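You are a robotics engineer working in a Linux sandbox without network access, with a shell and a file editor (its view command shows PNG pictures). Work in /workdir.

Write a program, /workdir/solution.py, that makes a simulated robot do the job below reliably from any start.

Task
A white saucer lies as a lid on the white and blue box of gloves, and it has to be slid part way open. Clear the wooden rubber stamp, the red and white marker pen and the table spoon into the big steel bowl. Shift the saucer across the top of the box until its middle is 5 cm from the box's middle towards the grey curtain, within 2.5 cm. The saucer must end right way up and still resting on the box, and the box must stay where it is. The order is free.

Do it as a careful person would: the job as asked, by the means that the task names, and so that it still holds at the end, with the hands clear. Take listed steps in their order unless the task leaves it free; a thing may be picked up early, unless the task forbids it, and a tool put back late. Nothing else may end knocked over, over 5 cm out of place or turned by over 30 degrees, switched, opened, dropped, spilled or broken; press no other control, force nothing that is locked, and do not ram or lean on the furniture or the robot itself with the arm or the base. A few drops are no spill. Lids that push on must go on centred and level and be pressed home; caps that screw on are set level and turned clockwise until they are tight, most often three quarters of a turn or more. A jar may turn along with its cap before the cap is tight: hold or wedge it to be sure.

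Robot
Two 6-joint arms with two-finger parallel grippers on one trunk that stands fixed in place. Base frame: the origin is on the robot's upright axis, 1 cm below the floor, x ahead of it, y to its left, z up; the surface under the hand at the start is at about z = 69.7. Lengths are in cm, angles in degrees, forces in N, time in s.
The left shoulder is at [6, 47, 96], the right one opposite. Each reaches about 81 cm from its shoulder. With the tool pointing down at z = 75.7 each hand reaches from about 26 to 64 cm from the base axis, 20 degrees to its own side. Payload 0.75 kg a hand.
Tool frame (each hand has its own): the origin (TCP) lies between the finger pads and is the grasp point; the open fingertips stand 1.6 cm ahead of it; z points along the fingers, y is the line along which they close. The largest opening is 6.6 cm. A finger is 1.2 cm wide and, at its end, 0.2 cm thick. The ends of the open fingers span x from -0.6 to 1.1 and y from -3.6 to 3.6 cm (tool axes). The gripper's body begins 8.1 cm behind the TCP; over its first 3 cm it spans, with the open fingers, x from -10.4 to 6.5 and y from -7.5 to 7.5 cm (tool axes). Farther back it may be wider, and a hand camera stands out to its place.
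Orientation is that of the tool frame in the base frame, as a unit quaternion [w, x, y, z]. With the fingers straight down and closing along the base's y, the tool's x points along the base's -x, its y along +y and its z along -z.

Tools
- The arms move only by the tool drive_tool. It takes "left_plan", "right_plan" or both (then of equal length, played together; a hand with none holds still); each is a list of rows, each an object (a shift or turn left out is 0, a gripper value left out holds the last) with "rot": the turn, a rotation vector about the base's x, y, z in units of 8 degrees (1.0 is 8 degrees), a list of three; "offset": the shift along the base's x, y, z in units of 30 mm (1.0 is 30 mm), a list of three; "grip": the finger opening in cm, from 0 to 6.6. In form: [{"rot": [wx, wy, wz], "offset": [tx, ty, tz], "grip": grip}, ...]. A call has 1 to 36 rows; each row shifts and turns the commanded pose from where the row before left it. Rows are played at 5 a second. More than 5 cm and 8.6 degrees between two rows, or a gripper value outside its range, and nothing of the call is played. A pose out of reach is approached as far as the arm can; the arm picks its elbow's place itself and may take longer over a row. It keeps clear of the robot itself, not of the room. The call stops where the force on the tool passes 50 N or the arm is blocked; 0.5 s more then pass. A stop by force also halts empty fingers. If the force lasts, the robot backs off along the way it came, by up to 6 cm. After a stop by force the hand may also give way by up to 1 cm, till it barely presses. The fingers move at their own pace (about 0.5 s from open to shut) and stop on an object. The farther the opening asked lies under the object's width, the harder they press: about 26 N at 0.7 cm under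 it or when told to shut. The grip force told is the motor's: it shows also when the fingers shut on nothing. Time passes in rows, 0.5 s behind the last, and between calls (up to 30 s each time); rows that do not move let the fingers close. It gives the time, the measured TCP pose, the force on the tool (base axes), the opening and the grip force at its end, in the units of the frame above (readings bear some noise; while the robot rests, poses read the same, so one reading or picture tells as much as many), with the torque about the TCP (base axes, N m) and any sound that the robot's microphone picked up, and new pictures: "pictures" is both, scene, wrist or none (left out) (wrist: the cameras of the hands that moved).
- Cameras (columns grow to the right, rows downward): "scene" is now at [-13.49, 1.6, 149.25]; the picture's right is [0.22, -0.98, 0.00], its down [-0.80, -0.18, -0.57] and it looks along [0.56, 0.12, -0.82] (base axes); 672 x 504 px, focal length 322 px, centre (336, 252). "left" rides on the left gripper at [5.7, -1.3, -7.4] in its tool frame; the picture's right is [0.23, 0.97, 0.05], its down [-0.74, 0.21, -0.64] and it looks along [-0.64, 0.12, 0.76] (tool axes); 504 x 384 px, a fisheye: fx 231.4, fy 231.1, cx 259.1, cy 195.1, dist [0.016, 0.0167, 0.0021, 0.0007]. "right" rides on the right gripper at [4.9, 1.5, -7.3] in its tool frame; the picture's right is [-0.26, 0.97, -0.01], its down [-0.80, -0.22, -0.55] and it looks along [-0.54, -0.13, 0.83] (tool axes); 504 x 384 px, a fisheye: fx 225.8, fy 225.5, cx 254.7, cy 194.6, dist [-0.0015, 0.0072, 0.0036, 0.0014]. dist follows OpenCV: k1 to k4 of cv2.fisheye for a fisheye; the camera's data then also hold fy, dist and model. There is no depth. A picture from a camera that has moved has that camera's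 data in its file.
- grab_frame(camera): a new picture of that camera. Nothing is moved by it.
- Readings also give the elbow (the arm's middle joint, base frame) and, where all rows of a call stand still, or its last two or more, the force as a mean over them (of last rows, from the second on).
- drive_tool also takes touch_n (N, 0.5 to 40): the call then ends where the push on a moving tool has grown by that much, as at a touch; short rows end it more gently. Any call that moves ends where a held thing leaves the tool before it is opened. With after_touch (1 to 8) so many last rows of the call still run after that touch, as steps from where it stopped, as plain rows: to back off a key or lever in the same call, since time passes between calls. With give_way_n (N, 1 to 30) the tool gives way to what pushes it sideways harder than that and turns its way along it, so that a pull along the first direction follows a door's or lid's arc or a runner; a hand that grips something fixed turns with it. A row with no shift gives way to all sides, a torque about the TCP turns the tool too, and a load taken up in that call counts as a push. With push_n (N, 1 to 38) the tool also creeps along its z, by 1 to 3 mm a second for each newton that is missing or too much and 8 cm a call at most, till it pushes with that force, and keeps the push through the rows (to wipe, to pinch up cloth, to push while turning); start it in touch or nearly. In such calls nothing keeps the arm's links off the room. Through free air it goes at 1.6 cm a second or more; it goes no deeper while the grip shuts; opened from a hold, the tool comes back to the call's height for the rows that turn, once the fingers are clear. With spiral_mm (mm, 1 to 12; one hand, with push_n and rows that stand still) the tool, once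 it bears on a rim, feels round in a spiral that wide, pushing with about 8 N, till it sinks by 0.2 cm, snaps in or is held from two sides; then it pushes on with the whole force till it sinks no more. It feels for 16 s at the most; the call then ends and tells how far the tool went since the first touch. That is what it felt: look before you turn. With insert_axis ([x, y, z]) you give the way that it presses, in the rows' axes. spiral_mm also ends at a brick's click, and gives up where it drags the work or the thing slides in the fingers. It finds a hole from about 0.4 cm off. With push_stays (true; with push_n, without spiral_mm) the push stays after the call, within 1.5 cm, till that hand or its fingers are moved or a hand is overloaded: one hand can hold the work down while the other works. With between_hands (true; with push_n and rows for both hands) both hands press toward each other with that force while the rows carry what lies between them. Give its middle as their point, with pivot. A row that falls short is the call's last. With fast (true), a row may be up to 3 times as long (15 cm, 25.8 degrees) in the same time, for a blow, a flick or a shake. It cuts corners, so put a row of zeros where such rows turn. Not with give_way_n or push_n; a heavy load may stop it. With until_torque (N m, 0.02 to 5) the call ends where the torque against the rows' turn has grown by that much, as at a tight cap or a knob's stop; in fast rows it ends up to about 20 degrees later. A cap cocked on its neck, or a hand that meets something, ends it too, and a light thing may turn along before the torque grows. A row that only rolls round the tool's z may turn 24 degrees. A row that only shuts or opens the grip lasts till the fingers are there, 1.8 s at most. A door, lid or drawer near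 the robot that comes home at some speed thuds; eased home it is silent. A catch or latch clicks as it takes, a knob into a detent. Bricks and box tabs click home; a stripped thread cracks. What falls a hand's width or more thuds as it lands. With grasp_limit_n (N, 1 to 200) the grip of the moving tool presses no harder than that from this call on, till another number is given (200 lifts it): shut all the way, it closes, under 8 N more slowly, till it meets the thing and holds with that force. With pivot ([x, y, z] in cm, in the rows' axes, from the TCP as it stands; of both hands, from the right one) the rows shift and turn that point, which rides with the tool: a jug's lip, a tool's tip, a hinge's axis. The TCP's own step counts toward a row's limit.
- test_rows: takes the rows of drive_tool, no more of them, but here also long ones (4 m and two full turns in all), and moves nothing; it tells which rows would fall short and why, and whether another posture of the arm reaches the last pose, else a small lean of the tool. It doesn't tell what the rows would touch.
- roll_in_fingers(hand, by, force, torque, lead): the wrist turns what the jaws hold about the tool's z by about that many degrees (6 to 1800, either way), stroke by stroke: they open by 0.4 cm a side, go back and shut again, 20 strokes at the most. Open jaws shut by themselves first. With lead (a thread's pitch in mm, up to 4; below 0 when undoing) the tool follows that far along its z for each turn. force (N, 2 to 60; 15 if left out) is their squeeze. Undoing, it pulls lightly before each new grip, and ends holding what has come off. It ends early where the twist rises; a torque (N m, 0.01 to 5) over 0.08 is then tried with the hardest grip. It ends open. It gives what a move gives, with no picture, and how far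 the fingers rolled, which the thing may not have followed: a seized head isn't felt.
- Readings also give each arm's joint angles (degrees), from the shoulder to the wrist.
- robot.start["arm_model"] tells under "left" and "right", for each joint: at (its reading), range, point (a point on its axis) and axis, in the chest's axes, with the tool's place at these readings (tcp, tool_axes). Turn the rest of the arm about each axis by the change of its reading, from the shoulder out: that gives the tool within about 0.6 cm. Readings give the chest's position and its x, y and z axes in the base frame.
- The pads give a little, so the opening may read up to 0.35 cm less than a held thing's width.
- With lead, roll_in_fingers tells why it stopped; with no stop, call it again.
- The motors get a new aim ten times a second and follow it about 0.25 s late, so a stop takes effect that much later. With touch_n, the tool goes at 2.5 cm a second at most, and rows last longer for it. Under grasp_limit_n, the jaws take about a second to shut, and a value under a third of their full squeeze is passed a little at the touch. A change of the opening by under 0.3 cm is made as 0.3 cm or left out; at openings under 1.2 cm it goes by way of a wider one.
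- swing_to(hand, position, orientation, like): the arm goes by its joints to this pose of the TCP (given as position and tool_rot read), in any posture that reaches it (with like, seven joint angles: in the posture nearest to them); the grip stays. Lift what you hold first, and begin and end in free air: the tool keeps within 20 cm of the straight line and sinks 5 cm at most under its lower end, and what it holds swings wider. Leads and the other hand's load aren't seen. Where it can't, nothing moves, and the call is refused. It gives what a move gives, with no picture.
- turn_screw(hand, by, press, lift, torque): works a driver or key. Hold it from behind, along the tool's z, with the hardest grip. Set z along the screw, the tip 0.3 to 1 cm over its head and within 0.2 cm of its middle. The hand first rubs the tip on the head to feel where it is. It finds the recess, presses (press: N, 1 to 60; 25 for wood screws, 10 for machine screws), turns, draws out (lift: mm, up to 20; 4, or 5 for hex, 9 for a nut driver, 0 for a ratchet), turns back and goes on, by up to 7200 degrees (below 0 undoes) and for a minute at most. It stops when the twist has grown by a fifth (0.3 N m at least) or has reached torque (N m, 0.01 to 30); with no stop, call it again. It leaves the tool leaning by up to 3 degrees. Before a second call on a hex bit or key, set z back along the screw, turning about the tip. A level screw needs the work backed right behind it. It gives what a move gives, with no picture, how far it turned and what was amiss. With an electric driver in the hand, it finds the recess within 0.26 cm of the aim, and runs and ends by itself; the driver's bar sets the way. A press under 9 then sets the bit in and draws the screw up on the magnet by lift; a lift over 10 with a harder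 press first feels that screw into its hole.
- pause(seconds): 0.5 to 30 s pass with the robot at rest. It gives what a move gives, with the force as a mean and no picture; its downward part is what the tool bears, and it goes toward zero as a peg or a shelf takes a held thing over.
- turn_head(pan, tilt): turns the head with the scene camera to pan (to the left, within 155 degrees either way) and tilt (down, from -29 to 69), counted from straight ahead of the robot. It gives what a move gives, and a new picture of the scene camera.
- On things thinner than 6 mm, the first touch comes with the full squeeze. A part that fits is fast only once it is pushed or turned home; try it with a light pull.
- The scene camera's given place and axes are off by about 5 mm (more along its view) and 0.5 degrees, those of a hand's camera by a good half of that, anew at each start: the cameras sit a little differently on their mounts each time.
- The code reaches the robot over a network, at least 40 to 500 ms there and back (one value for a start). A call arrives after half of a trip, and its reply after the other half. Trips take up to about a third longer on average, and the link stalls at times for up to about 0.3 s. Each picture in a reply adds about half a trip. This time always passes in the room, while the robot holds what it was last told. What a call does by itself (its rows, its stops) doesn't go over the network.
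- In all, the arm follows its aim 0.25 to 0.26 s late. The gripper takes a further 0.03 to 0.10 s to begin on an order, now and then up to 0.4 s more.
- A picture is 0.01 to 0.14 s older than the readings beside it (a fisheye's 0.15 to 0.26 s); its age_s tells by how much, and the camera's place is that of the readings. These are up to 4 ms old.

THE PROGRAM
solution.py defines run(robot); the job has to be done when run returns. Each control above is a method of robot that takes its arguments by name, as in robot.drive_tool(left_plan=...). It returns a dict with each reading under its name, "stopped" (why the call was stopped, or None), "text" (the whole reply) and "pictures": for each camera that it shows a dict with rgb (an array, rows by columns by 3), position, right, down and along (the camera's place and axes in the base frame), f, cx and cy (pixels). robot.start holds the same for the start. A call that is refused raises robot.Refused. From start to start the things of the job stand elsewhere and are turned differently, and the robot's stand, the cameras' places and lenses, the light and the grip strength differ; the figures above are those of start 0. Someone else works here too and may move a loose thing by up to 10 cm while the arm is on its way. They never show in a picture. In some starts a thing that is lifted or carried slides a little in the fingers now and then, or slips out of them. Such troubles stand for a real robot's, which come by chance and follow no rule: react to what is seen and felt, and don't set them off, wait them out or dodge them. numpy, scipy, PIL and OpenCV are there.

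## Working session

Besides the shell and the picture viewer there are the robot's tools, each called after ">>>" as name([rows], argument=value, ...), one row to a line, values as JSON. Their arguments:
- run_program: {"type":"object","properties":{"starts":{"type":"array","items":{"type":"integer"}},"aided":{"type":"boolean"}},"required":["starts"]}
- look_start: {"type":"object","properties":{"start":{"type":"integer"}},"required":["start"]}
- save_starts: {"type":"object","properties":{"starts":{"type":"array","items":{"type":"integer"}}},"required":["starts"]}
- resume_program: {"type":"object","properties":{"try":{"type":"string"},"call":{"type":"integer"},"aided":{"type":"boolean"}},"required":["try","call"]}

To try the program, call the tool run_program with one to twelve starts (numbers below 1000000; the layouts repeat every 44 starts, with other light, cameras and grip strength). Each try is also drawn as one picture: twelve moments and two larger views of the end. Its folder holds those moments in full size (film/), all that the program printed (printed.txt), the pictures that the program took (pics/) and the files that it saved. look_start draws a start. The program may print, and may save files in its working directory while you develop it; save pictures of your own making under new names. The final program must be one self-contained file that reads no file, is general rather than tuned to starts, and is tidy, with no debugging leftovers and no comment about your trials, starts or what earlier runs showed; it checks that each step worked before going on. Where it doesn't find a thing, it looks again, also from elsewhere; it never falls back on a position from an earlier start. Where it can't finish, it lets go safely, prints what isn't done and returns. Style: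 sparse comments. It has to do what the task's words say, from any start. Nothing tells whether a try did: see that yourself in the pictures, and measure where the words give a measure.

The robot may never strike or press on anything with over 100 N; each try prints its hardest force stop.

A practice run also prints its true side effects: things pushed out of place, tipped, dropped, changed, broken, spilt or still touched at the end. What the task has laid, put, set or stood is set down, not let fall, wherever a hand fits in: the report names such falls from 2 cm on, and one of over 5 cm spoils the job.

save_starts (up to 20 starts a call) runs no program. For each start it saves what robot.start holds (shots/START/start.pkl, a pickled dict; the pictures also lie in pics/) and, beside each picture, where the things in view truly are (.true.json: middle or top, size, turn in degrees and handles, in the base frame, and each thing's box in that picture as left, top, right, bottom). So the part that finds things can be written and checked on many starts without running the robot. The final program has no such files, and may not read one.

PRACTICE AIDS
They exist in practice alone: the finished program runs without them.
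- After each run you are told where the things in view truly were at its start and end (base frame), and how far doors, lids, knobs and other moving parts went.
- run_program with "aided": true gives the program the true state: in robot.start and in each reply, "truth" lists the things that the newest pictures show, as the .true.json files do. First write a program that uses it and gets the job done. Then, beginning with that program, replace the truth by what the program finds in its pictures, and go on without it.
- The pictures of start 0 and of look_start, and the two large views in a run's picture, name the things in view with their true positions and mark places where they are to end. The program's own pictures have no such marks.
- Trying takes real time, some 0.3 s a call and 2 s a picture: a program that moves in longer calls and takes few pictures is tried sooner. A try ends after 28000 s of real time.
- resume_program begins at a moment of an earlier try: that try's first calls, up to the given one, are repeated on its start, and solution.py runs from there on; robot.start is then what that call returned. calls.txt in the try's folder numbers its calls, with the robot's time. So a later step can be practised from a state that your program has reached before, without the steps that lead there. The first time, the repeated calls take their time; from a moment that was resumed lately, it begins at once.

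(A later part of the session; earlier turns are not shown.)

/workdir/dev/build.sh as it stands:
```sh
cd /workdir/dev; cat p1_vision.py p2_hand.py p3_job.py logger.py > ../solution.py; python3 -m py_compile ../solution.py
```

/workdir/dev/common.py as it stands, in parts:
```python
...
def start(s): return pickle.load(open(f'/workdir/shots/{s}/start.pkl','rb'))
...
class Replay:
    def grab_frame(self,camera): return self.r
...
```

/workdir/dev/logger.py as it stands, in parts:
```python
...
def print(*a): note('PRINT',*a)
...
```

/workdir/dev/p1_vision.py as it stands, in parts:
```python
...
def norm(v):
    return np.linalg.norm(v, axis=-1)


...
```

View /workdir/runs/043_start476/film.png

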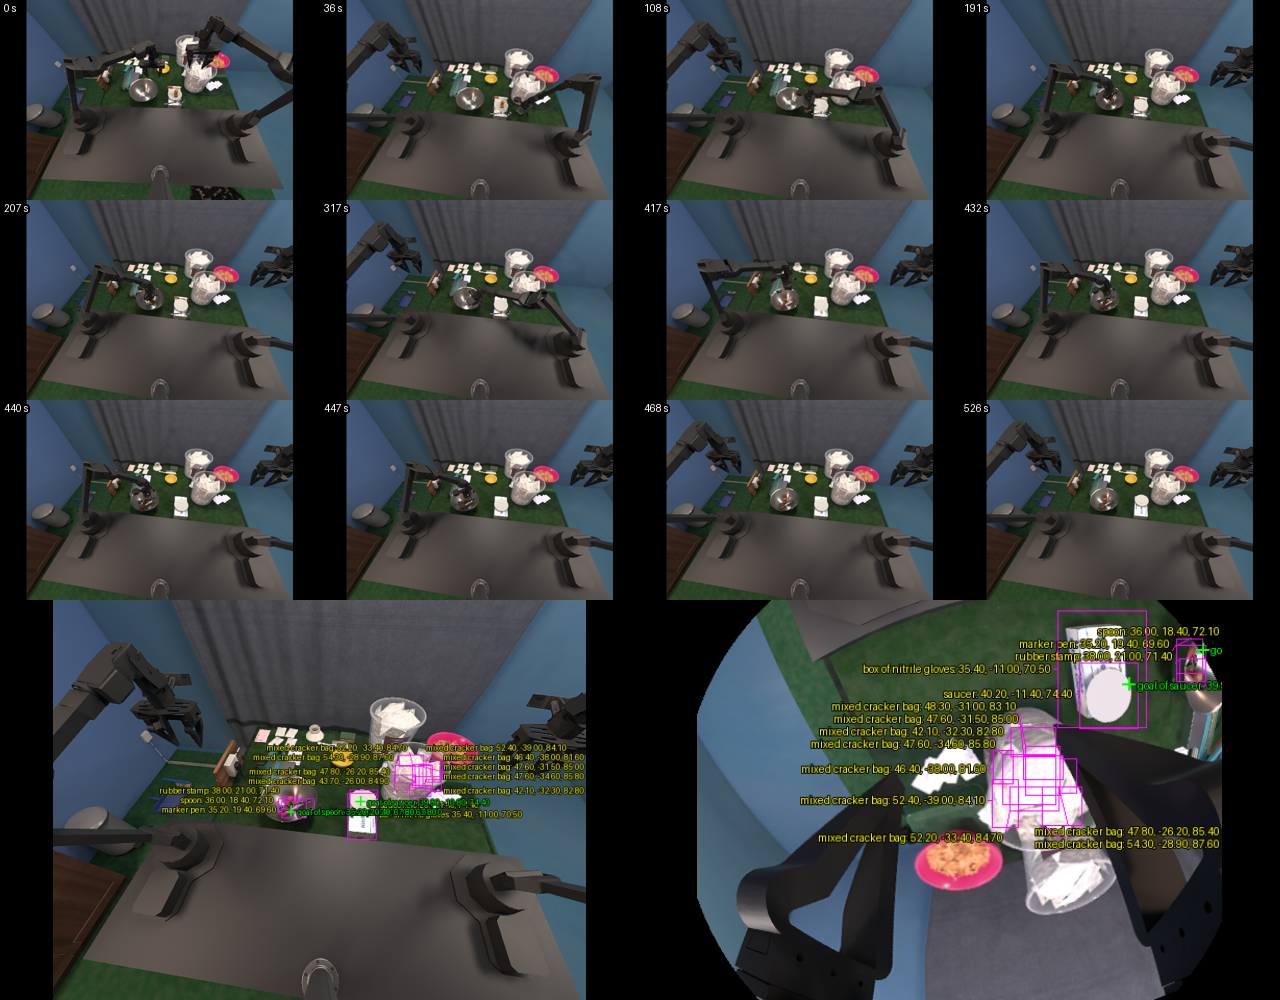

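```bash
cd /workdir/dev && sh build.sh && python3 - <<'E'
from PIL import Image
import numpy as np
P='/workdir/runs/043_start476/pics/'
a=[Image.open(P+n+'_scene.png').convert('RGB').crop((230,160,430,310)).resize((504,384),Image.LANCZOS) for n in('108','135','141','149')]+[Image.open(P+n+'_right.png').convert('RGB') for n in('131','133')]
a=[np.array(x) for x in a]
Image.fromarray(np.vstack([np.hstack(a[:3]),np.hstack(a[3:])])).save('a.png')
E
sed -n '122,140p' ../runs/043_start476/calls.txt | cut -c1-120
```

```text
122 322.7 s drive_tool
123 325.1 s drive_tool
124 326.2 s drive_tool
125 327.8 s drive_tool
126 335.8 s drive_tool
127 336.2 s grab_frame
128 372.4 s drive_tool
129 372.8 s grab_frame
130 375.7 s drive_tool
131 376.1 s grab_frame
132 378.2 s drive_tool
133 379.4 s drive_tool
134 380.8 s drive_tool
135 381.9 s drive_tool
136 383.0 s drive_tool
137 384.2 s drive_tool
138 385.4 s drive_tool
139 386.6 s drive_tool
140 387.7 s drive_tool
```

View /workdir/dev/a.png

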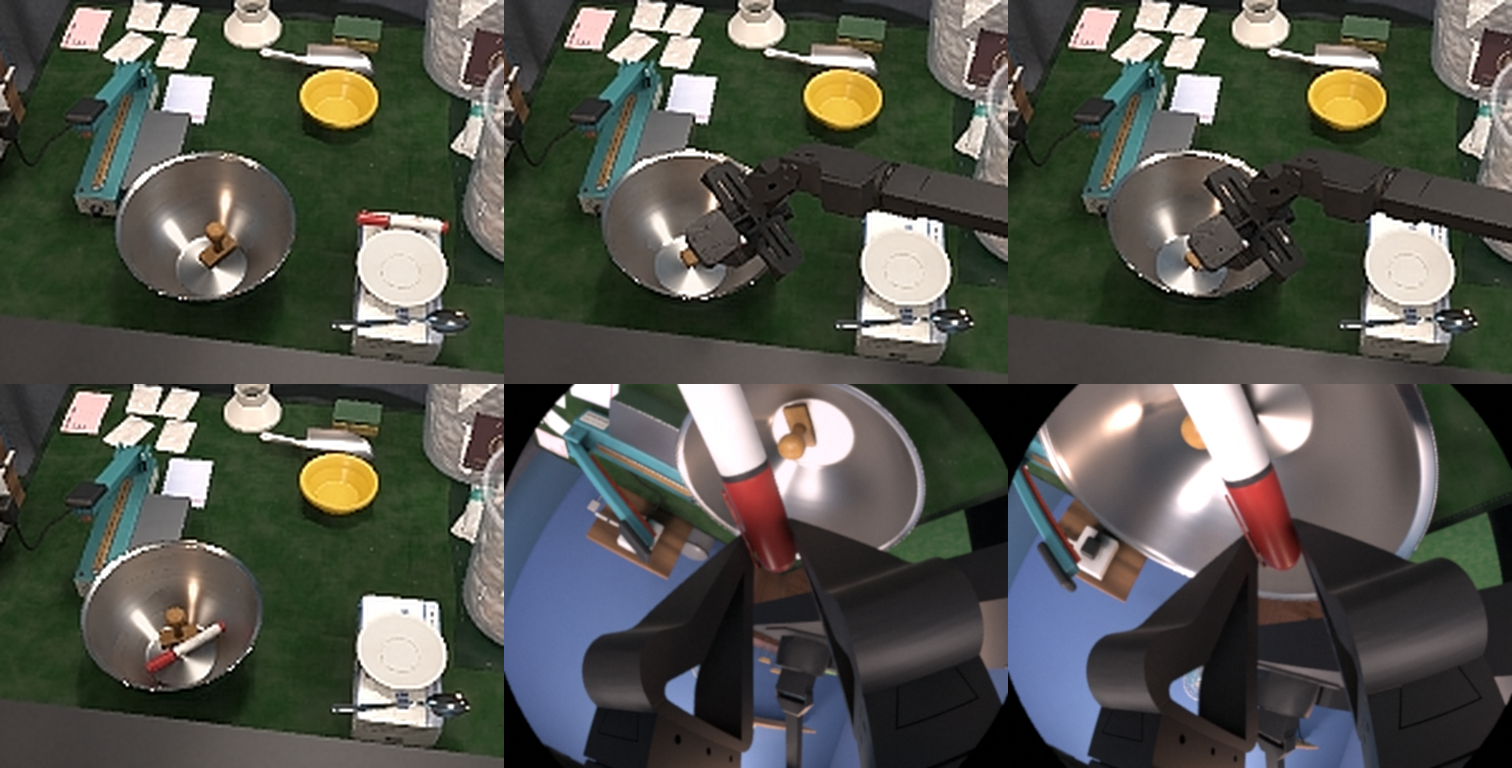

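>>> run_program(starts=[476], aided=true)

```text
start 476: the program ran to its end; ended at 456 s after 199 calls; force stops 0; side effects: none; picture: runs/044_start476/film.png
truly, at the start (base frame, cm): rubber stamp middle [35.3, -11.5, 77.8], turned 0.0 degrees; mixing bowl top [36.7, 15.8, 67.8], turned -74.0 degrees; marker pen middle [43.1, -10.7, 74.4], turned 90.0 degrees; spoon middle [27.4, -10.8, 74.3], turned -84.0 degrees; saucer middle [35.2, -10.8, 74.4], turned 0.0 degrees; box of nitrile gloves middle [35.2, -10.8, 70.5], turned 0.0 degrees; steel mixing bowl middle [36.7, 15.8, 73.2], turned -74.0 degrees; mixed cracker bag middle [43.7, -26.0, 84.9], turned -110.0 degrees; mixed cracker bag middle [47.8, -26.2, 85.4], turned -170.0 degrees; mixed cracker bag middle [47.6, -31.5, 85.0], turned -95.0 degrees; mixed cracker bag middle [42.1, -32.3, 82.8], turned -76.0 degrees; mixed cracker bag middle [47.6, -34.6, 85.8], turned 154.0 degrees; mixed cracker bag middle [50.2, -22.0, 82.9], turned -167.0 degrees; mixed cracker bag middle [43.1, -26.8, 79.6], turned -123.0 degrees; mixed cracker bag middle [54.3, -28.9, 87.6], turned 5.0 degrees; mixed cracker bag middle [48.3, -31.0, 83.1], turned 152.0 degrees
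truly, at the end (base frame, cm): rubber stamp middle [40.0, 14.4, 71.4], turned 65.0 degrees; mixing bowl top [37.3, 14.9, 67.8], turned -77.0 degrees; marker pen middle [36.6, 13.8, 69.6], turned -73.0 degrees; spoon middle [38.2, 12.5, 72.0], turned 94.0 degrees; saucer middle [40.2, -11.3, 74.4], turned -5.0 degrees; box of nitrile gloves middle [35.3, -10.8, 70.5], turned 1.0 degrees; mixed cracker bag middle [47.6, -34.6, 85.8], turned 154.0 degrees; mixed cracker bag middle [42.1, -32.3, 82.8], turned -76.0 degrees; mixed cracker bag middle [47.6, -31.5, 85.0], turned -95.0 degrees; mixed cracker bag middle [43.7, -26.0, 84.9], turned -110.0 degrees; mixed cracker bag middle [46.4, -38.0, 81.6], turned -40.0 degrees; mixed cracker bag middle [52.4, -39.0, 84.1], turned 61.0 degrees; mixed cracker bag middle [47.8, -26.2, 85.4], turned -170.0 degrees; mixed cracker bag middle [48.3, -31.0, 83.1], turned 152.0 degrees; mixed cracker bag middle [52.2, -33.4, 84.7], turned 4.0 degrees; mixed cracker bag middle [54.3, -28.9, 87.6], turned 5.0 degrees
truly, parts that move: sealer arm turns from -22 (shut) to 0 (open) degrees: -22 at the start, -22 to -22 on the way, -22 at the end
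```

```bash
cd /workdir/dev && python3 ev.py '044_*' | cut -c1-700; python3 tl.py 044_start476 85 125 m | grep -vE ' (step|unweight|approach) ' | cut -c1-170 | awk '$1<93 || $1>104'; sed -n '100,122p' ../runs/043_start476/calls.txt | tr '\n' ';'; grep -h -B3 'plan marker r\|plan spoon r' ../runs/04[012]_*/notes.txt ../runs/03[89]_*/notes.txt | grep 'grasps r' | cut -d' ' -f4- | cut -c1-60 | tr '\n' ' '
```

```text
== 044_start476 TRUE 0.97 67.5 | 24 plan stamp l  | 62 plan marker r | 98 *marker [3.0,3.0,-6.0] t149 | 99 *bowl [0.1,-0.7,0.0] t0 | 103 plan spoon l  | 152 *marker [0.2,-0.8,-0.1] t150 | 165 *spoon [0.1,-1.9,-1.8] t30 | 170 way [4.95 0.01] | 199 way [-0.25 0.48] | 199 way [-0.25 0.48] | 199 way [-0.25 0.48] | 199 PRINT Done.
85 bowl far <bowl 37.8,15.9 z67.3 y0 s0.63 m0.69>
86   mv r 9 [ 5.2 -1.2 -9.4] -> [36.41, 10.5, 80.87] F [-12.1, -21.1, 3.3] o 1.73 
86       TRUE marker [33.3, 11.3, 79.9] yaw -19.0 tilt 22 [78.6, 81.3]
86 moved [-0.28  0.09  0.05 -0.38  0.17  0.04]
87 bowl near <bowl floor 37.2,16.4 z67.3 y0 s0.47 m0.50>
88   mv r 3 [-0.4  0.8 -2.5] -> [36.35, 11.04, 78.36] F [-10.0, -21.6, 5.1] o 1.73 
88       TRUE marker [33.3, 11.8, 77.4] yaw -18.0 tilt 22 [76.1, 78.8]
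88 moved [ 0.2  -0.1   0.04  0.08  0.13 -0.02]
90   mv r 1 [-0.1 -0.1 -0.5] -> [36.43, 11.27, 78.31] F [1.9, 1.1, 5.1] o 1.73 
91 rim [0.01 0.02 0.03 0.03]
92   mv r 1 [-0.1 -0.  -0.4] -> [36.31, 11.18, 77.89] F [3.0, 3.1, 4.7] o 1.73 
92       TRUE marker [33.3, 11.9, 76.9] yaw -18.0 tilt 22 [75.6, 78.2]
105 far <spoon 27.5,-10.9 z73.5 y-84 s0.78 m0.76>
106   mv l 8 [-1.  -2.4 -8.1] -> [27.62, -7.0, 78.95] F [-7.8, 17.4, 4.5] o 6.6 
106 moved [ 0.15 -0.01 -0.07 -0.19 -0.13 -0.1 ]
107 near <spoon 27.2,-11.1 z73.5 y-84 s0.85 m0.84> [27.52 -7.16 77.33] 3.84
108   mv l 2 [0 0 0] -> [27.59, -7.14, 78.94] F [-5.1, 12.5, 4.5] o 2.14 
109   mv l 1 [-0.3 -0.1 -0.6] -> [27.24, -7.23, 78.37] F [-4.7, 13.8, 4.4] o 2.14 
109 moved [ 0.06  0.09  0.03 -0.02  0.09  0.02]
110   mv l 2 [-0.1 -0.4 -1.2] -> [27.04, -7.65, 77.09] F [-6.9, 18.6, 4.6] o 2.14 
110 moved [-0.09  0.02 -0.07 -0.1   0.11 -0.15]
111   mv l 1 [-0.1 -0.1 -0.3] -> [26.96, -7.79, 76.77] F [-7.8, 18.1, 6.0] o 2.14 
112   mv l 1 [-0.  -0.1 -0.3] -> [26.97, -7.81, 76.36] F [-8.3, 18.4, 5.2] o 2.14 
113   mv l 1 [-0.  -0.1 -0.3] -> [27.01, -7.89, 76.02] F [-7.4, 18.6, 4.9] o 2.14 
114   mv l 1 [-0.  -0.1 -0.3] -> [27.05, -8.05, 75.77] F [-7.9, 18.2, 5.1] o 2.14 
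115   mv l 1 [-0.  -0.1 -0.3] -> [27.05, -8.14, 75.47] F [-6.5, 15.4, 5.6] o 2.14 
116   mv l 1 [-0.  -0.1 -0.3] -> [27.09, -8.25, 75.42] F [-8.2, 21.3, 9.6] o 2.14 
117   mv l 1 [-0.  -0.1 -0.3] -> [27.12, -8.57, 75.43] F [-8.2, 23.5, 10.8] o 2.12 
118   mv l 1 [ 0.2 -0.2  1.9] -> [27.07, -8.53, 75.44] F [10.1, -23.0, -3.4] o 2.16 
118 eased 0.02 -3.40
118 down 0.11 [ 0.03 -0.35  0.11] [ 26.95  -8.36  73.72 -84.     2.48  16.24]
119   mv l 1 [ 0.  -0.1  0.3] -> [27.07, -8.51, 75.47] F [11.1, -23.9, -5.2] o 2.14 
120   mv l 1 [ 0.  -0.1  0.3] -> [27.06, -8.47, 75.46] F [0.4, 0.9, -4.1] o 2.14 
121   mv l 1 [ 0.  -0.1  0.3] -> [27.04, -8.41, 75.48] F [8.3, -16.1, -6.6] o 2.14 
122   mv l 1 [ 0.  -0.1  0.3] -> [27.07, -8.44, 75.46] F [4.9, -9.5, -7.5] o 2.14 
123   mv l 1 [ 0.  -0.1  0.3] -> [27.04, -8.36, 75.46] F [0.5, 1.5, -8.5] o 2.14 
124   mv l 2 [0 0 0] -> [27.1, -8.47, 75.55] F [9.8, -21.6, -1.8] o 0.78 
124 grip 0.78 33.10 [ 0.06 -0.29  0.22]
124 lift [-0.02 -0.  ]
125   mv l 6 [-0.2  0.4  4.9] -> [26.91, -8.08, 80.01] F [-0.1, -0.1, -9.8] o 0.78 
125       TRUE spoon [27.2, -10.7, 78.7] yaw -84.0 tilt 1 [77.8, 79.6]
125 moved [-0.19  0.43 -0.54 -0.5   0.63 -1.29]
125 lifted 0.78
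125 bowl plan [ 0.83 -3.53] [38.53 11.22 72.37 91.45 -2.27 -0.44] 2.46 0.00
100 270.0 s drive_tool;101 271.1 s drive_tool;102 272.3 s drive_tool;103 273.5 s drive_tool;104 274.7 s drive_tool;105 275.9 s drive_tool;106 277.1 s drive_tool;107 278.6 s drive_tool;108 281.1 s drive_tool;109 306.5 s drive_tool;110 307.0 s grab_frame;111 310.6 s drive_tool;112 311.0 s grab_frame;113 312.9 s drive_tool;114 313.4 s grab_frame;115 314.8 s drive_tool;116 315.3 s grab_frame;117 316.7 s drive_tool;118 317.1 s grab_frame;119 318.5 s drive_tool;120 318.9 s grab_frame;121 320.8 s drive_tool;122 322.7 s drive_tool;[[13.0, 5.9]] [[1.7, 6.9]] [[1.7, 2.8]] [[2.2, 6.7]] [[10.9, 19.6], [13.9, 22.8], [11.6, 20.7], [13.3, 18.0], [15 [[16.3, 11.8], [17.2, 11.8], [26.6, 12.3], [20.9, 11.4], [31 [[26.4, 14.4]] [[0.5, 8.2]] [[1.6, 2.9]] [[2.4, 2.0]] [[5.9, 1.5]] [[1.0, 1.3]] [[2.3, 9.4]] [[0.0, 7.1]] [[2.2, 6.0]] [[2.8, 6.6]] [[10.2, 20.5], [11.3, 19.6], [10.5, 16.2], [11.8, 17.7], [14 [[1.9, 12.6], [4.0, 17.2], [2.7, 15.1], [2.5, 12.1], [4.8, 1 [[1.9, 6.1]] [[2.3, 16.2], [inf, inf], [14.1, 15.4], [5.0, 12.5]] [[1.3, 8.1]] [[21.7, 5.1]] [[1.6, 21.6], [1.9, 20.4], [14.2, 27.0], [inf, inf]] [[0.1, 22.4], [0.6, 19.6], [0.5, 17.8], [1.0, 18.2]] [[31.2, 16.2], [inf, inf], [inf, inf], [inf, inf]] [[0.8, 8.9]] [[28.0, 16.7], [inf, inf], [inf, inf], [inf, inf]] [[0.5, 9.8]] [[7.9, 0.9]] [[1.0, 1.0]] [[10.5, 0.4]] [[14.6, 2.6]] [[0.0, 2.2]] [[1.3, 13.9]] [[1.3, 3.5]] [[1.5, 3.4]] [[2.3, 14.8]] [[2.2, 8.8]] [[28.0, 1.4]] [[2.0, 0.6]] [[10.3, 1.7]] [[0.1, 1.2]] [[2.8, 4.8]] 
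```

```bash
cd /workdir/dev && grep -E 'grasps|plan ' ../runs/044_start476/notes.txt | cut -c1-150 | head -8; cat > t64.py <<'E'
import glob,pickle,numpy as np,re
out=[]
for p in sorted(glob.glob('/workdir/runs/03[89]*/log.pkl')+glob.glob('/workdir/runs/04*/log.pkl')):
    L=pickle.load(open(p,'rb'));b=None;cur=None;G={}
    for name,k,r in L:
        if name=='note':
            if r[0]=='grasps': G[r[1]]=min(eval(r[2],{'inf':99}),key=lambda w:w[0]+.5*w[1])
            if r[0] in('plan','way') and cur:
                if b is not None and cur[-1] is not None: out.append((*cur[:-1],round(float(np.linalg.norm(b-cur[-1])),1)))
                cur=None
            if r[0]=='plan': what=r[1:3];g=dict(G)
            if r[0]=='bowl plan': cur=(int(p.split('start')[1].split('/')[0])%44,*what,float(r[3]),g,b)
            continue
        for t in r.get('truth',[]):
            if t['name']=='steel mixing bowl': b=np.array(t['centre'][:2])
far=[o for o in out if o[2]=='r' and o[0]!=22]
for o in sorted(far,key=lambda o:o[0]): print(*o)
near=np.array([o[-1] for o in out if o not in far]);print(len(near),near.mean(),np.sort(near)[-6:])
E
python3 t64.py
```

```text
24 grasps l [[5.1, 0.3]]
24 grasps r [[0.0, 8.9]]
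24 plan stamp l [  0.  -57.5 -30.9  -0.    0. ] 5.07
34 bowl plan [ 2.61 -0.48] [ 40.23  15.01  72.   354.72 -30.3    2.85] 0.25 0.00
62 grasps l [[19.6, 5.8]]
62 grasps r [[3.3, 21.2], [33.5, 14.2], [6.5, 22.8], [4.0, 21.2]]
62 plan marker r [ 3.4 70.9 -3.1 -4.7  0. ] 16.12
83 bowl plan [-0.89 -4.6 ] [ 36.73  10.95  74.36 340.72 -15.88 -22.31] 21.66 0.00
12 marker r 14.55 {'l': [99, 99], 'r': [2.3, 14.8]} 0.5
12 spoon r 8.62 {'l': [13.4, 6.3], 'r': [2.2, 8.8]} 0.0
12 marker r 15.59 {'l': [99, 99], 'r': [2.3, 16.2]} 1.0
12 spoon r 7.8 {'l': [13.0, 6.4], 'r': [1.3, 8.1]} 0.0
13 marker r 10.17 {'l': [99, 99], 'r': [2.3, 9.4]} 0.1
13 spoon r 6.92 {'l': [12.9, 7.6], 'r': [0.0, 7.1]} 0.2
36 marker r 21.66 {'l': [19.6, 5.8], 'r': [3.3, 21.2]} 0.7
40 marker r 17.4 {'l': [99, 99], 'r': [31.2, 16.2]} 0.8
40 spoon r 8.35 {'l': [99, 99], 'r': [0.8, 8.9]} 0.0
40 marker r 14.95 {'l': [99, 99], 'r': [28.0, 16.7]} 0.0
40 spoon r 9.46 {'l': [99, 99], 'r': [0.5, 9.8]} 0.0
40 marker r 13.48 {'l': [99, 99], 'r': [26.4, 14.4]} 0.8
40 spoon r 8.07 {'l': [99, 99], 'r': [0.5, 8.2]} 0.0
108 0.12222222222222223 [0.6 0.7 0.8 0.8 0.8 1. ]
```

```bash
cd /workdir && cat > solution.py <<'E'
def run(robot):
    r = robot.grab_frame(camera='scene')
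    for k in ('right_position', 'right_tool_rot', 'right_contact_force', 'right_joint angles'):
        print(k, robot.start.get(k))
    for t in r['truth']:
        if t['name'] in ('steel mixing bowl', 'marker pen', 'rubber stamp'):
            print(t['name'], t.get('centre'), t.get('yaw'), t.get('tilt'), t.get('foot_top_z'))
E
```

```text
(no output)
```

>>> resume_program(try="043_start476", call=111, aided=true)

```text
start 476: the program ran to its end; ended at 311 s after 1 calls; force stops 0; side effects: marker is still touched; picture: runs/045_start476/film.png
truly, at the start (base frame, cm): rubber stamp middle [35.3, -11.5, 77.8], turned 0.0 degrees; mixing bowl top [36.7, 15.8, 67.8], turned -74.0 degrees; marker pen middle [43.1, -10.7, 74.4], turned 90.0 degrees; spoon middle [27.4, -10.8, 74.3], turned -84.0 degrees; saucer middle [35.2, -10.8, 74.4], turned 0.0 degrees; box of nitrile gloves middle [35.2, -10.8, 70.5], turned 0.0 degrees; steel mixing bowl middle [36.7, 15.8, 73.2], turned -74.0 degrees; mixed cracker bag middle [43.7, -26.0, 84.9], turned -110.0 degrees; mixed cracker bag middle [47.8, -26.2, 85.4], turned -170.0 degrees; mixed cracker bag middle [47.6, -31.5, 85.0], turned -95.0 degrees; mixed cracker bag middle [42.1, -32.3, 82.8], turned -76.0 degrees; mixed cracker bag middle [47.6, -34.6, 85.8], turned 154.0 degrees; mixed cracker bag middle [50.2, -22.0, 82.9], turned -167.0 degrees; mixed cracker bag middle [43.1, -26.8, 79.6], turned -123.0 degrees; mixed cracker bag middle [54.3, -28.9, 87.6], turned 5.0 degrees; mixed cracker bag middle [48.3, -31.0, 83.1], turned 152.0 degrees
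truly, at the end (base frame, cm): rubber stamp middle [38.4, 16.2, 71.5], turned -43.0 degrees; mixing bowl top [36.4, 17.0, 67.9], turned -79.0 degrees; marker pen middle [36.4, 9.5, 80.4], turned 141.0 degrees; spoon middle [27.5, -10.7, 74.3], turned -83.0 degrees; saucer middle [35.3, -10.7, 74.4], turned 0.0 degrees; box of nitrile gloves middle [35.3, -10.7, 70.5], turned 0.0 degrees; steel mixing bowl middle [36.4, 17.0, 73.3], turned -79.0 degrees; sealer arm middle [56.4, 34.7, 79.8], turned to -22.0 degrees (shut -22.0, open 0.0); bag sealer middle [57.5, 30.9, 71.2], turned 0.0 degrees; mixed cracker bag middle [50.2, -22.0, 82.9], turned -167.0 degrees; mixed cracker bag middle [48.2, -22.8, 77.3], turned -142.0 degrees; mixed cracker bag middle [43.7, -26.0, 84.9], turned -110.0 degrees; mixed cracker bag middle [45.3, -24.7, 72.1], turned -136.0 degrees; mixed cracker bag middle [43.1, -26.8, 79.6], turned -123.0 degrees; mixed cracker bag middle [47.8, -26.2, 85.4], turned -170.0 degrees; small yellow bowl middle [69.9, -0.4, 69.7], turned -8.0 degrees
truly, parts that move: sealer arm turns from -22 (shut) to 0 (open) degrees: -22 at the start, -22 to -22 on the way, -22 at the end
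right_position [31.5, 12.93, 81.94]
right_tool_rot [-0.244, 0.919, -0.303, -0.061]
right_contact_force [-5.9, -13.2, 5.8]
right_joint angles [63.7, 53.5, 0.0, 55.3, 14.9, 45.0, -88.0]
rubber stamp [38.4, 16.2, 71.5] -43.0 0 [67.8, 75.1]
marker pen [36.4, 9.5, 80.4] 141.0 33 [78.6, 82.3]
steel mixing bowl [36.4, 17.0, 73.3] -79.0 0 [67.4, 79.1]
```

>>> resume_program(try="043_start476", call=113, aided=true)

```text
start 476: the program ran to its end; ended at 314 s after 1 calls; force stops 0; side effects: marker is still touched; picture: runs/046_start476/film.png
truly, at the start (base frame, cm): rubber stamp middle [35.3, -11.5, 77.8], turned 0.0 degrees; mixing bowl top [36.7, 15.8, 67.8], turned -74.0 degrees; marker pen middle [43.1, -10.7, 74.4], turned 90.0 degrees; spoon middle [27.4, -10.8, 74.3], turned -84.0 degrees; saucer middle [35.2, -10.8, 74.4], turned 0.0 degrees; box of nitrile gloves middle [35.2, -10.8, 70.5], turned 0.0 degrees; steel mixing bowl middle [36.7, 15.8, 73.2], turned -74.0 degrees; mixed cracker bag middle [43.7, -26.0, 84.9], turned -110.0 degrees; mixed cracker bag middle [47.8, -26.2, 85.4], turned -170.0 degrees; mixed cracker bag middle [47.6, -31.5, 85.0], turned -95.0 degrees; mixed cracker bag middle [42.1, -32.3, 82.8], turned -76.0 degrees; mixed cracker bag middle [47.6, -34.6, 85.8], turned 154.0 degrees; mixed cracker bag middle [50.2, -22.0, 82.9], turned -167.0 degrees; mixed cracker bag middle [43.1, -26.8, 79.6], turned -123.0 degrees; mixed cracker bag middle [54.3, -28.9, 87.6], turned 5.0 degrees; mixed cracker bag middle [48.3, -31.0, 83.1], turned 152.0 degrees
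truly, at the end (base frame, cm): rubber stamp middle [38.0, 17.8, 71.8], turned -47.0 degrees; mixing bowl top [35.9, 19.3, 68.4], turned -84.0 degrees; marker pen middle [35.4, 10.4, 78.7], turned 138.0 degrees; spoon middle [27.5, -10.7, 74.3], turned -83.0 degrees; saucer middle [35.3, -10.7, 74.4], turned 0.0 degrees; box of nitrile gloves middle [35.3, -10.7, 70.5], turned 0.0 degrees; steel mixing bowl middle [36.1, 18.6, 73.8], turned -84.0 degrees; sealer timer dial middle [42.9, 34.7, 69.6], turned to -85.7 degrees (shut -120.0, open 120.0); sealer arm middle [56.4, 34.7, 79.8], turned to -22.0 degrees (shut -22.0, open 0.0); bag sealer middle [57.5, 30.9, 71.2], turned 0.0 degrees; mixed cracker bag middle [48.2, -22.8, 77.3], turned -142.0 degrees; mixed cracker bag middle [50.2, -22.0, 82.9], turned -167.0 degrees; mixed cracker bag middle [45.3, -24.7, 72.1], turned -136.0 degrees; mixed cracker bag middle [43.7, -26.0, 84.9], turned -110.0 degrees; bag sealer plug middle [51.9, 50.5, 76.7], turned 0.0 degrees; mixed cracker bag middle [43.1, -26.8, 79.6], turned -123.0 degrees
truly, parts that move: sealer timer dial turns from -120 (shut) to 120 (open) degrees: -85.7 at the start, -85.7 to -85.7 on the way, -85.7 at the end; sealer arm turns from -22 (shut) to 0 (open) degrees: -22 at the start, -22 to -22 on the way, -22 at the end
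right_position [30.65, 14.01, 79.64]
right_tool_rot [-0.235, 0.921, -0.304, -0.067]
right_contact_force [-11.2, -24.2, 5.0]
right_joint angles [64.8, 57.9, 0.0, 50.8, 14.7, 45.9, -86.6]
rubber stamp [38.0, 17.8, 71.8] -47.0 8 [67.7, 75.8]
marker pen [35.4, 10.4, 78.7] 138.0 35 [77.5, 79.9]
steel mixing bowl [36.1, 18.6, 73.8] -84.0 8 [66.1, 81.5]
```

>>> resume_program(try="043_start476", call=121, aided=true)

```text
start 476: the program ran to its end; ended at 322 s after 1 calls; force stops 0; side effects: marker is still touched; picture: runs/047_start476/film.png
truly, at the start (base frame, cm): rubber stamp middle [35.3, -11.5, 77.8], turned 0.0 degrees; mixing bowl top [36.7, 15.8, 67.8], turned -74.0 degrees; marker pen middle [43.1, -10.7, 74.4], turned 90.0 degrees; spoon middle [27.4, -10.8, 74.3], turned -84.0 degrees; saucer middle [35.2, -10.8, 74.4], turned 0.0 degrees; box of nitrile gloves middle [35.2, -10.8, 70.5], turned 0.0 degrees; steel mixing bowl middle [36.7, 15.8, 73.2], turned -74.0 degrees; mixed cracker bag middle [43.7, -26.0, 84.9], turned -110.0 degrees; mixed cracker bag middle [47.8, -26.2, 85.4], turned -170.0 degrees; mixed cracker bag middle [47.6, -31.5, 85.0], turned -95.0 degrees; mixed cracker bag middle [42.1, -32.3, 82.8], turned -76.0 degrees; mixed cracker bag middle [47.6, -34.6, 85.8], turned 154.0 degrees; mixed cracker bag middle [50.2, -22.0, 82.9], turned -167.0 degrees; mixed cracker bag middle [43.1, -26.8, 79.6], turned -123.0 degrees; mixed cracker bag middle [54.3, -28.9, 87.6], turned 5.0 degrees; mixed cracker bag middle [48.3, -31.0, 83.1], turned 152.0 degrees
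truly, at the end (base frame, cm): rubber stamp middle [37.6, 17.6, 71.8], turned -43.0 degrees; mixing bowl top [35.8, 19.8, 68.6], turned -83.0 degrees; marker pen middle [35.4, 10.7, 78.2], turned 138.0 degrees; spoon middle [27.5, -10.7, 74.3], turned -83.0 degrees; saucer middle [35.3, -10.7, 74.4], turned 0.0 degrees; box of nitrile gloves middle [35.3, -10.7, 70.5], turned 0.0 degrees; steel mixing bowl middle [36.1, 18.8, 73.9], turned -83.0 degrees; sealer timer dial middle [42.9, 34.7, 69.6], turned to -85.7 degrees (shut -120.0, open 120.0); sealer arm middle [56.4, 34.7, 79.8], turned to -22.0 degrees (shut -22.0, open 0.0); bag sealer middle [57.5, 30.9, 71.2], turned 0.0 degrees; mixed cracker bag middle [48.2, -22.8, 77.3], turned -142.0 degrees; mixed cracker bag middle [50.2, -22.0, 82.9], turned -167.0 degrees; bag sealer plug middle [51.9, 50.5, 76.7], turned 0.0 degrees; mixed cracker bag middle [45.3, -24.7, 72.1], turned -136.0 degrees; mixed cracker bag middle [43.7, -26.0, 84.9], turned -110.0 degrees; small yellow bowl middle [69.9, -0.4, 69.7], turned -8.0 degrees
truly, parts that move: sealer timer dial turns from -120 (shut) to 120 (open) degrees: -85.7 at the start, -85.7 to -85.7 on the way, -85.7 at the end; sealer arm turns from -22 (shut) to 0 (open) degrees: -22 at the start, -22 to -22 on the way, -22 at the end
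right_position [30.59, 14.32, 78.88]
right_tool_rot [-0.236, 0.921, -0.304, -0.065]
right_contact_force [12.3, 27.0, -7.0]
right_joint angles [65.1, 59.2, 0.0, 49.7, 14.3, 45.4, -86.2]
rubber stamp [37.6, 17.6, 71.8] -43.0 11 [67.6, 75.9]
marker pen [35.4, 10.7, 78.2] 138.0 36 [76.9, 79.5]
steel mixing bowl [36.1, 18.8, 73.9] -83.0 11 [65.6, 82.3]
```

```bash
cd /workdir && cp dev/solution_043.py solution.py && wc -l solution.py
```

```text
1547 solution.py
```

```bash
cd /workdir/dev && cat t31.py t50.py mock.py; nproc; ls ../shots | tr '\n' ' '
```

```text
from mock import *
from multiprocessing import Pool
from dataclasses import replace
def one(a):
    j=true_job(*a);o=[f'== {a[0]}'];S.note=lambda *x:o.append('   '+' '.join(map(str,x))[:150])
    for name in ('stamp','marker','spoon','marker'):
        if name in j.released: continue
        for _ in range(2):
            j.reluctance={j.left:0,j.right:5*_};t=time.process_time()
            try: h,c=j.plan_grasp(name)
            except S.Trouble as e: o.append(str(e));break
            t=time.process_time()-t
            th=j.seen.pop(name);j.model_load(h,th,c,j.grasp_pose(th,c))
            dl,cost=j.plan_delivery(h,name,c)
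            if dl.func==j.put_in_bowl:
                g,cost=j.bowl_spot(h,name);f=h.shortfall(g);g2=g+f*S.UP;P=S.placed(g2,h.load[:,:3])
                o.append(f"{name} bowl {g[:2]-j.seen['bowl'].xy} z {g[2]-j.table:.1f} {g[3:]} cost {cost:.1f} fall {f:.1f} tilt {j.tilting(h,g[None])[0]:.1f} over {h.overreach(g2)[0]:.1f} stretch {h.arm(g2)[0]:.1f} rim {j.rim_room(g2[None])[0]:.1f} crowd {j.crowding(h,g2[None])[0]:.1f} roll {h.roll(g):.0f} mid {P[:,2].mean()-j.table:.1f} t{t:.0f}")
                j.released[name]=np.c_[S.placed(g,h.load[:,:3])-[*j.seen['bowl'].xy,0],h.load[:,3]];break
            g=dl.args[1];P=S.placed(g,h.load[:,:3]);o.append(f'{name} table {g} cost {cost:.1f} edge {j.table_room(P[:,:2]).min():.1f} t{t:.0f}')
            g0=j.grasp_pose(th,c);dy=g[3]-g0[3]
            j.seen[name]=replace(th,xy=g[:2]+S.turned(th.xy-g0[:2],dy),z=j.box_top if j.on_box(g[:2]) else j.table,yaw=th.yaw+dy)
    return '\n'.join(o)
if __name__=='__main__':
    with Pool(4) as P: print(*P.map(one,[(21,None,(44.3,-42.9),-9.5),(109,None,(39.5,-41.5),-12),(197,None,(44,-43),-10)]),sep='\n')
from t31 import *
if __name__=='__main__':
    j=true_job(40,None,(51.5,-32.5));h=j.left
    for p in ([27.8,-15.7,67.3,-97.4,-10.2,40],[27.8,-11.7,64.3,-97.4,-8,30],[27.8,-11.7,66.3,-97.4,0,0],[60,-5,100,0,0,0],[65,-5,70,0,0,0]):
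        q=h.within_reach(p);print(q,h.joints(q[None]))
    with Pool(2) as P: print(*P.map(one,[(40,None,(51.5,-32.5),-40),(41,(7,101),(55,108),-32)]),sep='\n')
import pickle,json,os,sys,numpy as np,types,time
S=types.ModuleType('S');sys.modules['S']=S
exec(''.join(open(f'/workdir/dev/{p}').read() for p in('p1_vision.py','p2_hand.py','p3_job.py')),S.__dict__)
S.note=lambda *a:None
np.set_printoptions(precision=1,suppress=True,linewidth=200)
def shot(s):
    d=pickle.load(open(f'/workdir/shots/{s}/start.pkl','rb'));T={}
    for c in('scene','left','right'):
        for t in json.load(open(f'/workdir/shots/{s}/pics/000_{c}.true.json'))['things']: T.setdefault(t['name'],t)
    return d,T
def job(d,pic=None):
    r=types.SimpleNamespace(start=d);j=S.Job(r)
    j.face=lambda pan:S.View(pic or d['pictures']['scene'])
    return j
def fmt(a): return f'<{a.model} {a.xy[0]:.1f},{a.xy[1]:.1f} y{a.yaw:.0f} m{a.match:.2f}>'
def true_job(s,bowl=None,tub=None,edge=-40):
    d,T=shot(s);j=job(d);b=T['box of nitrile gloves'];j.table=b['foot_top_z'][0];j.scale=b['size'][0]/20.5
    G=S.Sighting;xy=lambda n,k='centre':np.array(T[n][k][:2])
    j.origin,j.facing,j.table_edge=xy('box of nitrile gloves'),b['yaw'],edge
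    j.seen={'box':G('box',j.origin,j.table,b['yaw']),'saucer':G('saucer',xy('saucer'),j.box_top),'bowl':G('bowl',np.array(bowl) if bowl else xy('mixing bowl','top'),j.table),
      'tub':G('tub',np.array(tub),j.table),'stamp':G('stamp',xy('rubber stamp'),j.box_top+.6*j.scale,T['rubber stamp']['yaw']),
      'marker':G('marker',xy('marker pen'),j.box_top,T['marker pen']['yaw']),'spoon':G('spoon',xy('spoon'),j.box_top,T['spoon']['yaw'])}
    return j
2
0 1 10 109 11 110 12 128 129 13 14 15 153 154 16 17 18 19 197 198 2 20 21 22 23 24 25 26 27 28 29 3 30 31 32 33 34 35 36 37 38 39 4 40 41 42 43 5 6 65 66 7 8 84 85 9 
```

```bash
cd /workdir && diff solution.py dev/solution_043.py && echo same && wc -l solution.py && grep -n "def bowl_spot" -A75 dev/p3_job.py
```

```text
same
1547 solution.py
746:    def bowl_spot(self, hand, name):
747-        """A pose, and its cost, that sets the load low in the bowl, or as near to that as the arm reaches."""
748-        bowl = self.seen['bowl']
749-        far_side = bowl.xy + 1.3 * heading(self.facing)
750-
751-        def pose(c):
752-            poses = posed(bowl.xy + c[..., :2], 0, *np.moveaxis(c[..., 2:], -1, 0))
753-            return self.resting(hand, poses, lambda xy: self.table + self.scale * np.interp(
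754-                (norm(xy - bowl.xy) + 0.3) / self.scale, BOWL_R, BOWL_H))
755-
756-        def cost(c):
757-            poses = pose(c)
758-            fall = hand.shortfall(poses)
759-            poses[:, 2] += fall
760-            points = placed(poses, hand.load[:, :3])
761-            room = self.descent_room(hand, poses, ('bowl', name))
762-            sinking = points[..., 2].mean(-1) - self.table - (4.4 if name == 'spoon' else 2.3) * self.scale
763-            out, across = hand.overreach(poses - 1.3 * UP)
764-            stretch = hand.arm(poses)[0]
765-            reach = np.minimum(3.5 * lack(-out, 0.9), 2) + 3.5 * lack(-across, 0.9) + 50 * lack(-stretch, -REACH)
766-            return (self.crowding(hand, poses) + reach + 1.5 * sinking + lack(-sinking, -3) + fall * (1 + fall)
767-                    + self.tilting(hand, poses) + 3 * lack(room, 1.0) + 0.4 * lack(room, 2.2)
768-                    + 3 * lack(-norm(points[..., :2] - bowl.xy).max(-1), -BOWL_R[3] * self.scale)
769-                    + 3 * lack(-norm(c[:, :2]), -8 * self.scale)
770-                    + 0.3 * (name == 'stamp') * norm(points[..., :2].mean(1) - far_side) ** 2
771-                    + 1e-5 * (hand.roll(poses) - hand.roll(hand.pose)) ** 2)
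772-
773-        plans = [optimum(cost, (-8, -8, yaw, -38, -30), (8, 8, yaw + 90, 38, 30), 1500) for yaw in range(0, 360, 90)]
774-        choice, total = min(plans, key=lambda plan: plan[1])
775-        return pose(choice), total
776-
777-    def bowl_watch(self):
778-        """A test for whether the bowl has since given way: hardly any of its rim then looks as it does now."""
779-        def rim_profiles():
780-            light = self.scene().brightness(np.insert(xy, 2, self.table + BOWL_H[-1] * self.scale, -1))
781-            return light - light.mean(1, keepdims=True)
782-
783-        def yields():
784-            change = norm(rim_profiles() - before) / (norm(before) + 0.1)
785-            note('rim', np.percentile(change, [10, 20, 30, 40]))
786-            return np.percentile(change, 20) > 0.33
787-
788-        xy = self.seen['bowl'].xy + oval(1, 48)[:, None] * (BOWL_R[-1] * self.scale + span(2, 0.2))[:, None]
789-        before = rim_profiles()
790-        return yields
791-
792-    def put_in_bowl(self, hand, name):
793-        rim = self.table + BOWL_H[-1] * self.scale
794-        for _ in range(3):
795-            goal, _ = self.bowl_spot(hand, name)
796-            note('bowl plan', goal[:2] - self.seen['bowl'].xy, goal, _, hand.shortfall(goal))
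797-            self.travel(hand, backed(np.r_[self.seen['bowl'].xy - 3 * heading(goal[3]), rim, goal[3:]], 11))
798-            bowl = hand.view().find(self.seen['bowl'], self.scale, 14)
799-            note('bowl far', bowl)
800-            if bowl.match < SURE - 0.1:
801-                bowl = self.scene().find(self.seen['bowl'], self.scale, 14)
802-                if bowl.match < SURE - 0.1:
803-                    raise Trouble('the bowl is not in view')
804-            if norm(bowl.xy - self.seen['bowl'].xy) < 4:
805-                break
806-            self.move_bowl(bowl)
807-        shift = (bowl.xy - self.seen['bowl'].xy) / 2
808-        creep = 6 if name == 'spoon' else 2.5  # the spoon may have swung down in the fingers
809-        hand.settle(np.r_[goal[:2] + shift, goal[2] + max(5, creep + 1.5), goal[3:]], 0.7)
810-        floor = hand.view().find(Sighting('bowl floor', self.seen['bowl'].xy + shift, self.table), self.scale, 1.6)
811-        note('bowl near', floor)
812-        if floor.match >= SURE - 0.1:
813-            shift = floor.xy - self.seen['bowl'].xy
814-        body = np.c_[placed(goal, hand.load[:, :3]) - [*self.seen['bowl'].xy, 0], hand.load[:, 3]]
815-        goal[:2] += shift
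816-        end = goal + UP * (-1 if name == 'stamp' else 0.5)
817-        hand.settle(goal + UP * max(creep, hand.shortfall(goal) + 1), 0.3)
818-        hand.lower(end + UP * hand.shortfall(end), self.bowl_watch())
819-        self.released[name] = body
820-        self.astray.discard(name)
821-        self.doubted = name if hand.opening < SHUT else None
```

```bash
cd /workdir && cat dev/t31.py; cat dev/final.sh; cat dev/ed.py; ls runs | tail -30
```

```text
from mock import *
from multiprocessing import Pool
from dataclasses import replace
def one(a):
    j=true_job(*a);o=[f'== {a[0]}'];S.note=lambda *x:o.append('   '+' '.join(map(str,x))[:150])
    for name in ('stamp','marker','spoon','marker'):
        if name in j.released: continue
        for _ in range(2):
            j.reluctance={j.left:0,j.right:5*_};t=time.process_time()
            try: h,c=j.plan_grasp(name)
            except S.Trouble as e: o.append(str(e));break
            t=time.process_time()-t
            th=j.seen.pop(name);j.model_load(h,th,c,j.grasp_pose(th,c))
            dl,cost=j.plan_delivery(h,name,c)
            if dl.func==j.put_in_bowl:
                g,cost=j.bowl_spot(h,name);f=h.shortfall(g);g2=g+f*S.UP;P=S.placed(g2,h.load[:,:3])
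                o.append(f"{name} bowl {g[:2]-j.seen['bowl'].xy} z {g[2]-j.table:.1f} {g[3:]} cost {cost:.1f} fall {f:.1f} tilt {j.tilting(h,g[None])[0]:.1f} over {h.overreach(g2)[0]:.1f} stretch {h.arm(g2)[0]:.1f} rim {j.rim_room(g2[None])[0]:.1f} crowd {j.crowding(h,g2[None])[0]:.1f} roll {h.roll(g):.0f} mid {P[:,2].mean()-j.table:.1f} t{t:.0f}")
                j.released[name]=np.c_[S.placed(g,h.load[:,:3])-[*j.seen['bowl'].xy,0],h.load[:,3]];break
            g=dl.args[1];P=S.placed(g,h.load[:,:3]);o.append(f'{name} table {g} cost {cost:.1f} edge {j.table_room(P[:,:2]).min():.1f} t{t:.0f}')
            g0=j.grasp_pose(th,c);dy=g[3]-g0[3]
            j.seen[name]=replace(th,xy=g[:2]+S.turned(th.xy-g0[:2],dy),z=j.box_top if j.on_box(g[:2]) else j.table,yaw=th.yaw+dy)
    return '\n'.join(o)
if __name__=='__main__':
    with Pool(4) as P: print(*P.map(one,[(21,None,(44.3,-42.9),-9.5),(109,None,(39.5,-41.5),-12),(197,None,(44,-43),-10)]),sep='\n')
cd /workdir/dev; cat p1_vision.py p2_hand.py p3_job.py | grep -v '^ *note(' > ../solution.py; python3 -m py_compile ../solution.py; grep -c note ../solution.py
class F:
    def __init__(s,p): s.p='/workdir/dev/'+p; s.t=open(s.p).read()
    def __enter__(s): return s
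    def __exit__(s,e,*a):
        if e is None: open(s.p,'w').write(s.t)
    def sub(s,a,b):
        assert s.t.count(a)==1,(s.t.count(a),a); s.t=s.t.replace(a,b)
    def between(s,a,b,new):
        i=s.t.index(a);j=s.t.index(b,i) if b else len(s.t);s.t=s.t[:i]+new+s.t[j:]
041_start308
041_start310
041_start321
041_start329
041_start330
041_start349
042_start318
042_start320
042_start326
042_start327
042_start328
042_start331
042_start332
042_start349
043_start465
043_start467
043_start468
043_start469
043_start470
043_start471
043_start472
043_start473
043_start474
043_start475
043_start476
043_start477
044_start476
045_start476
046_start476
047_start476
```

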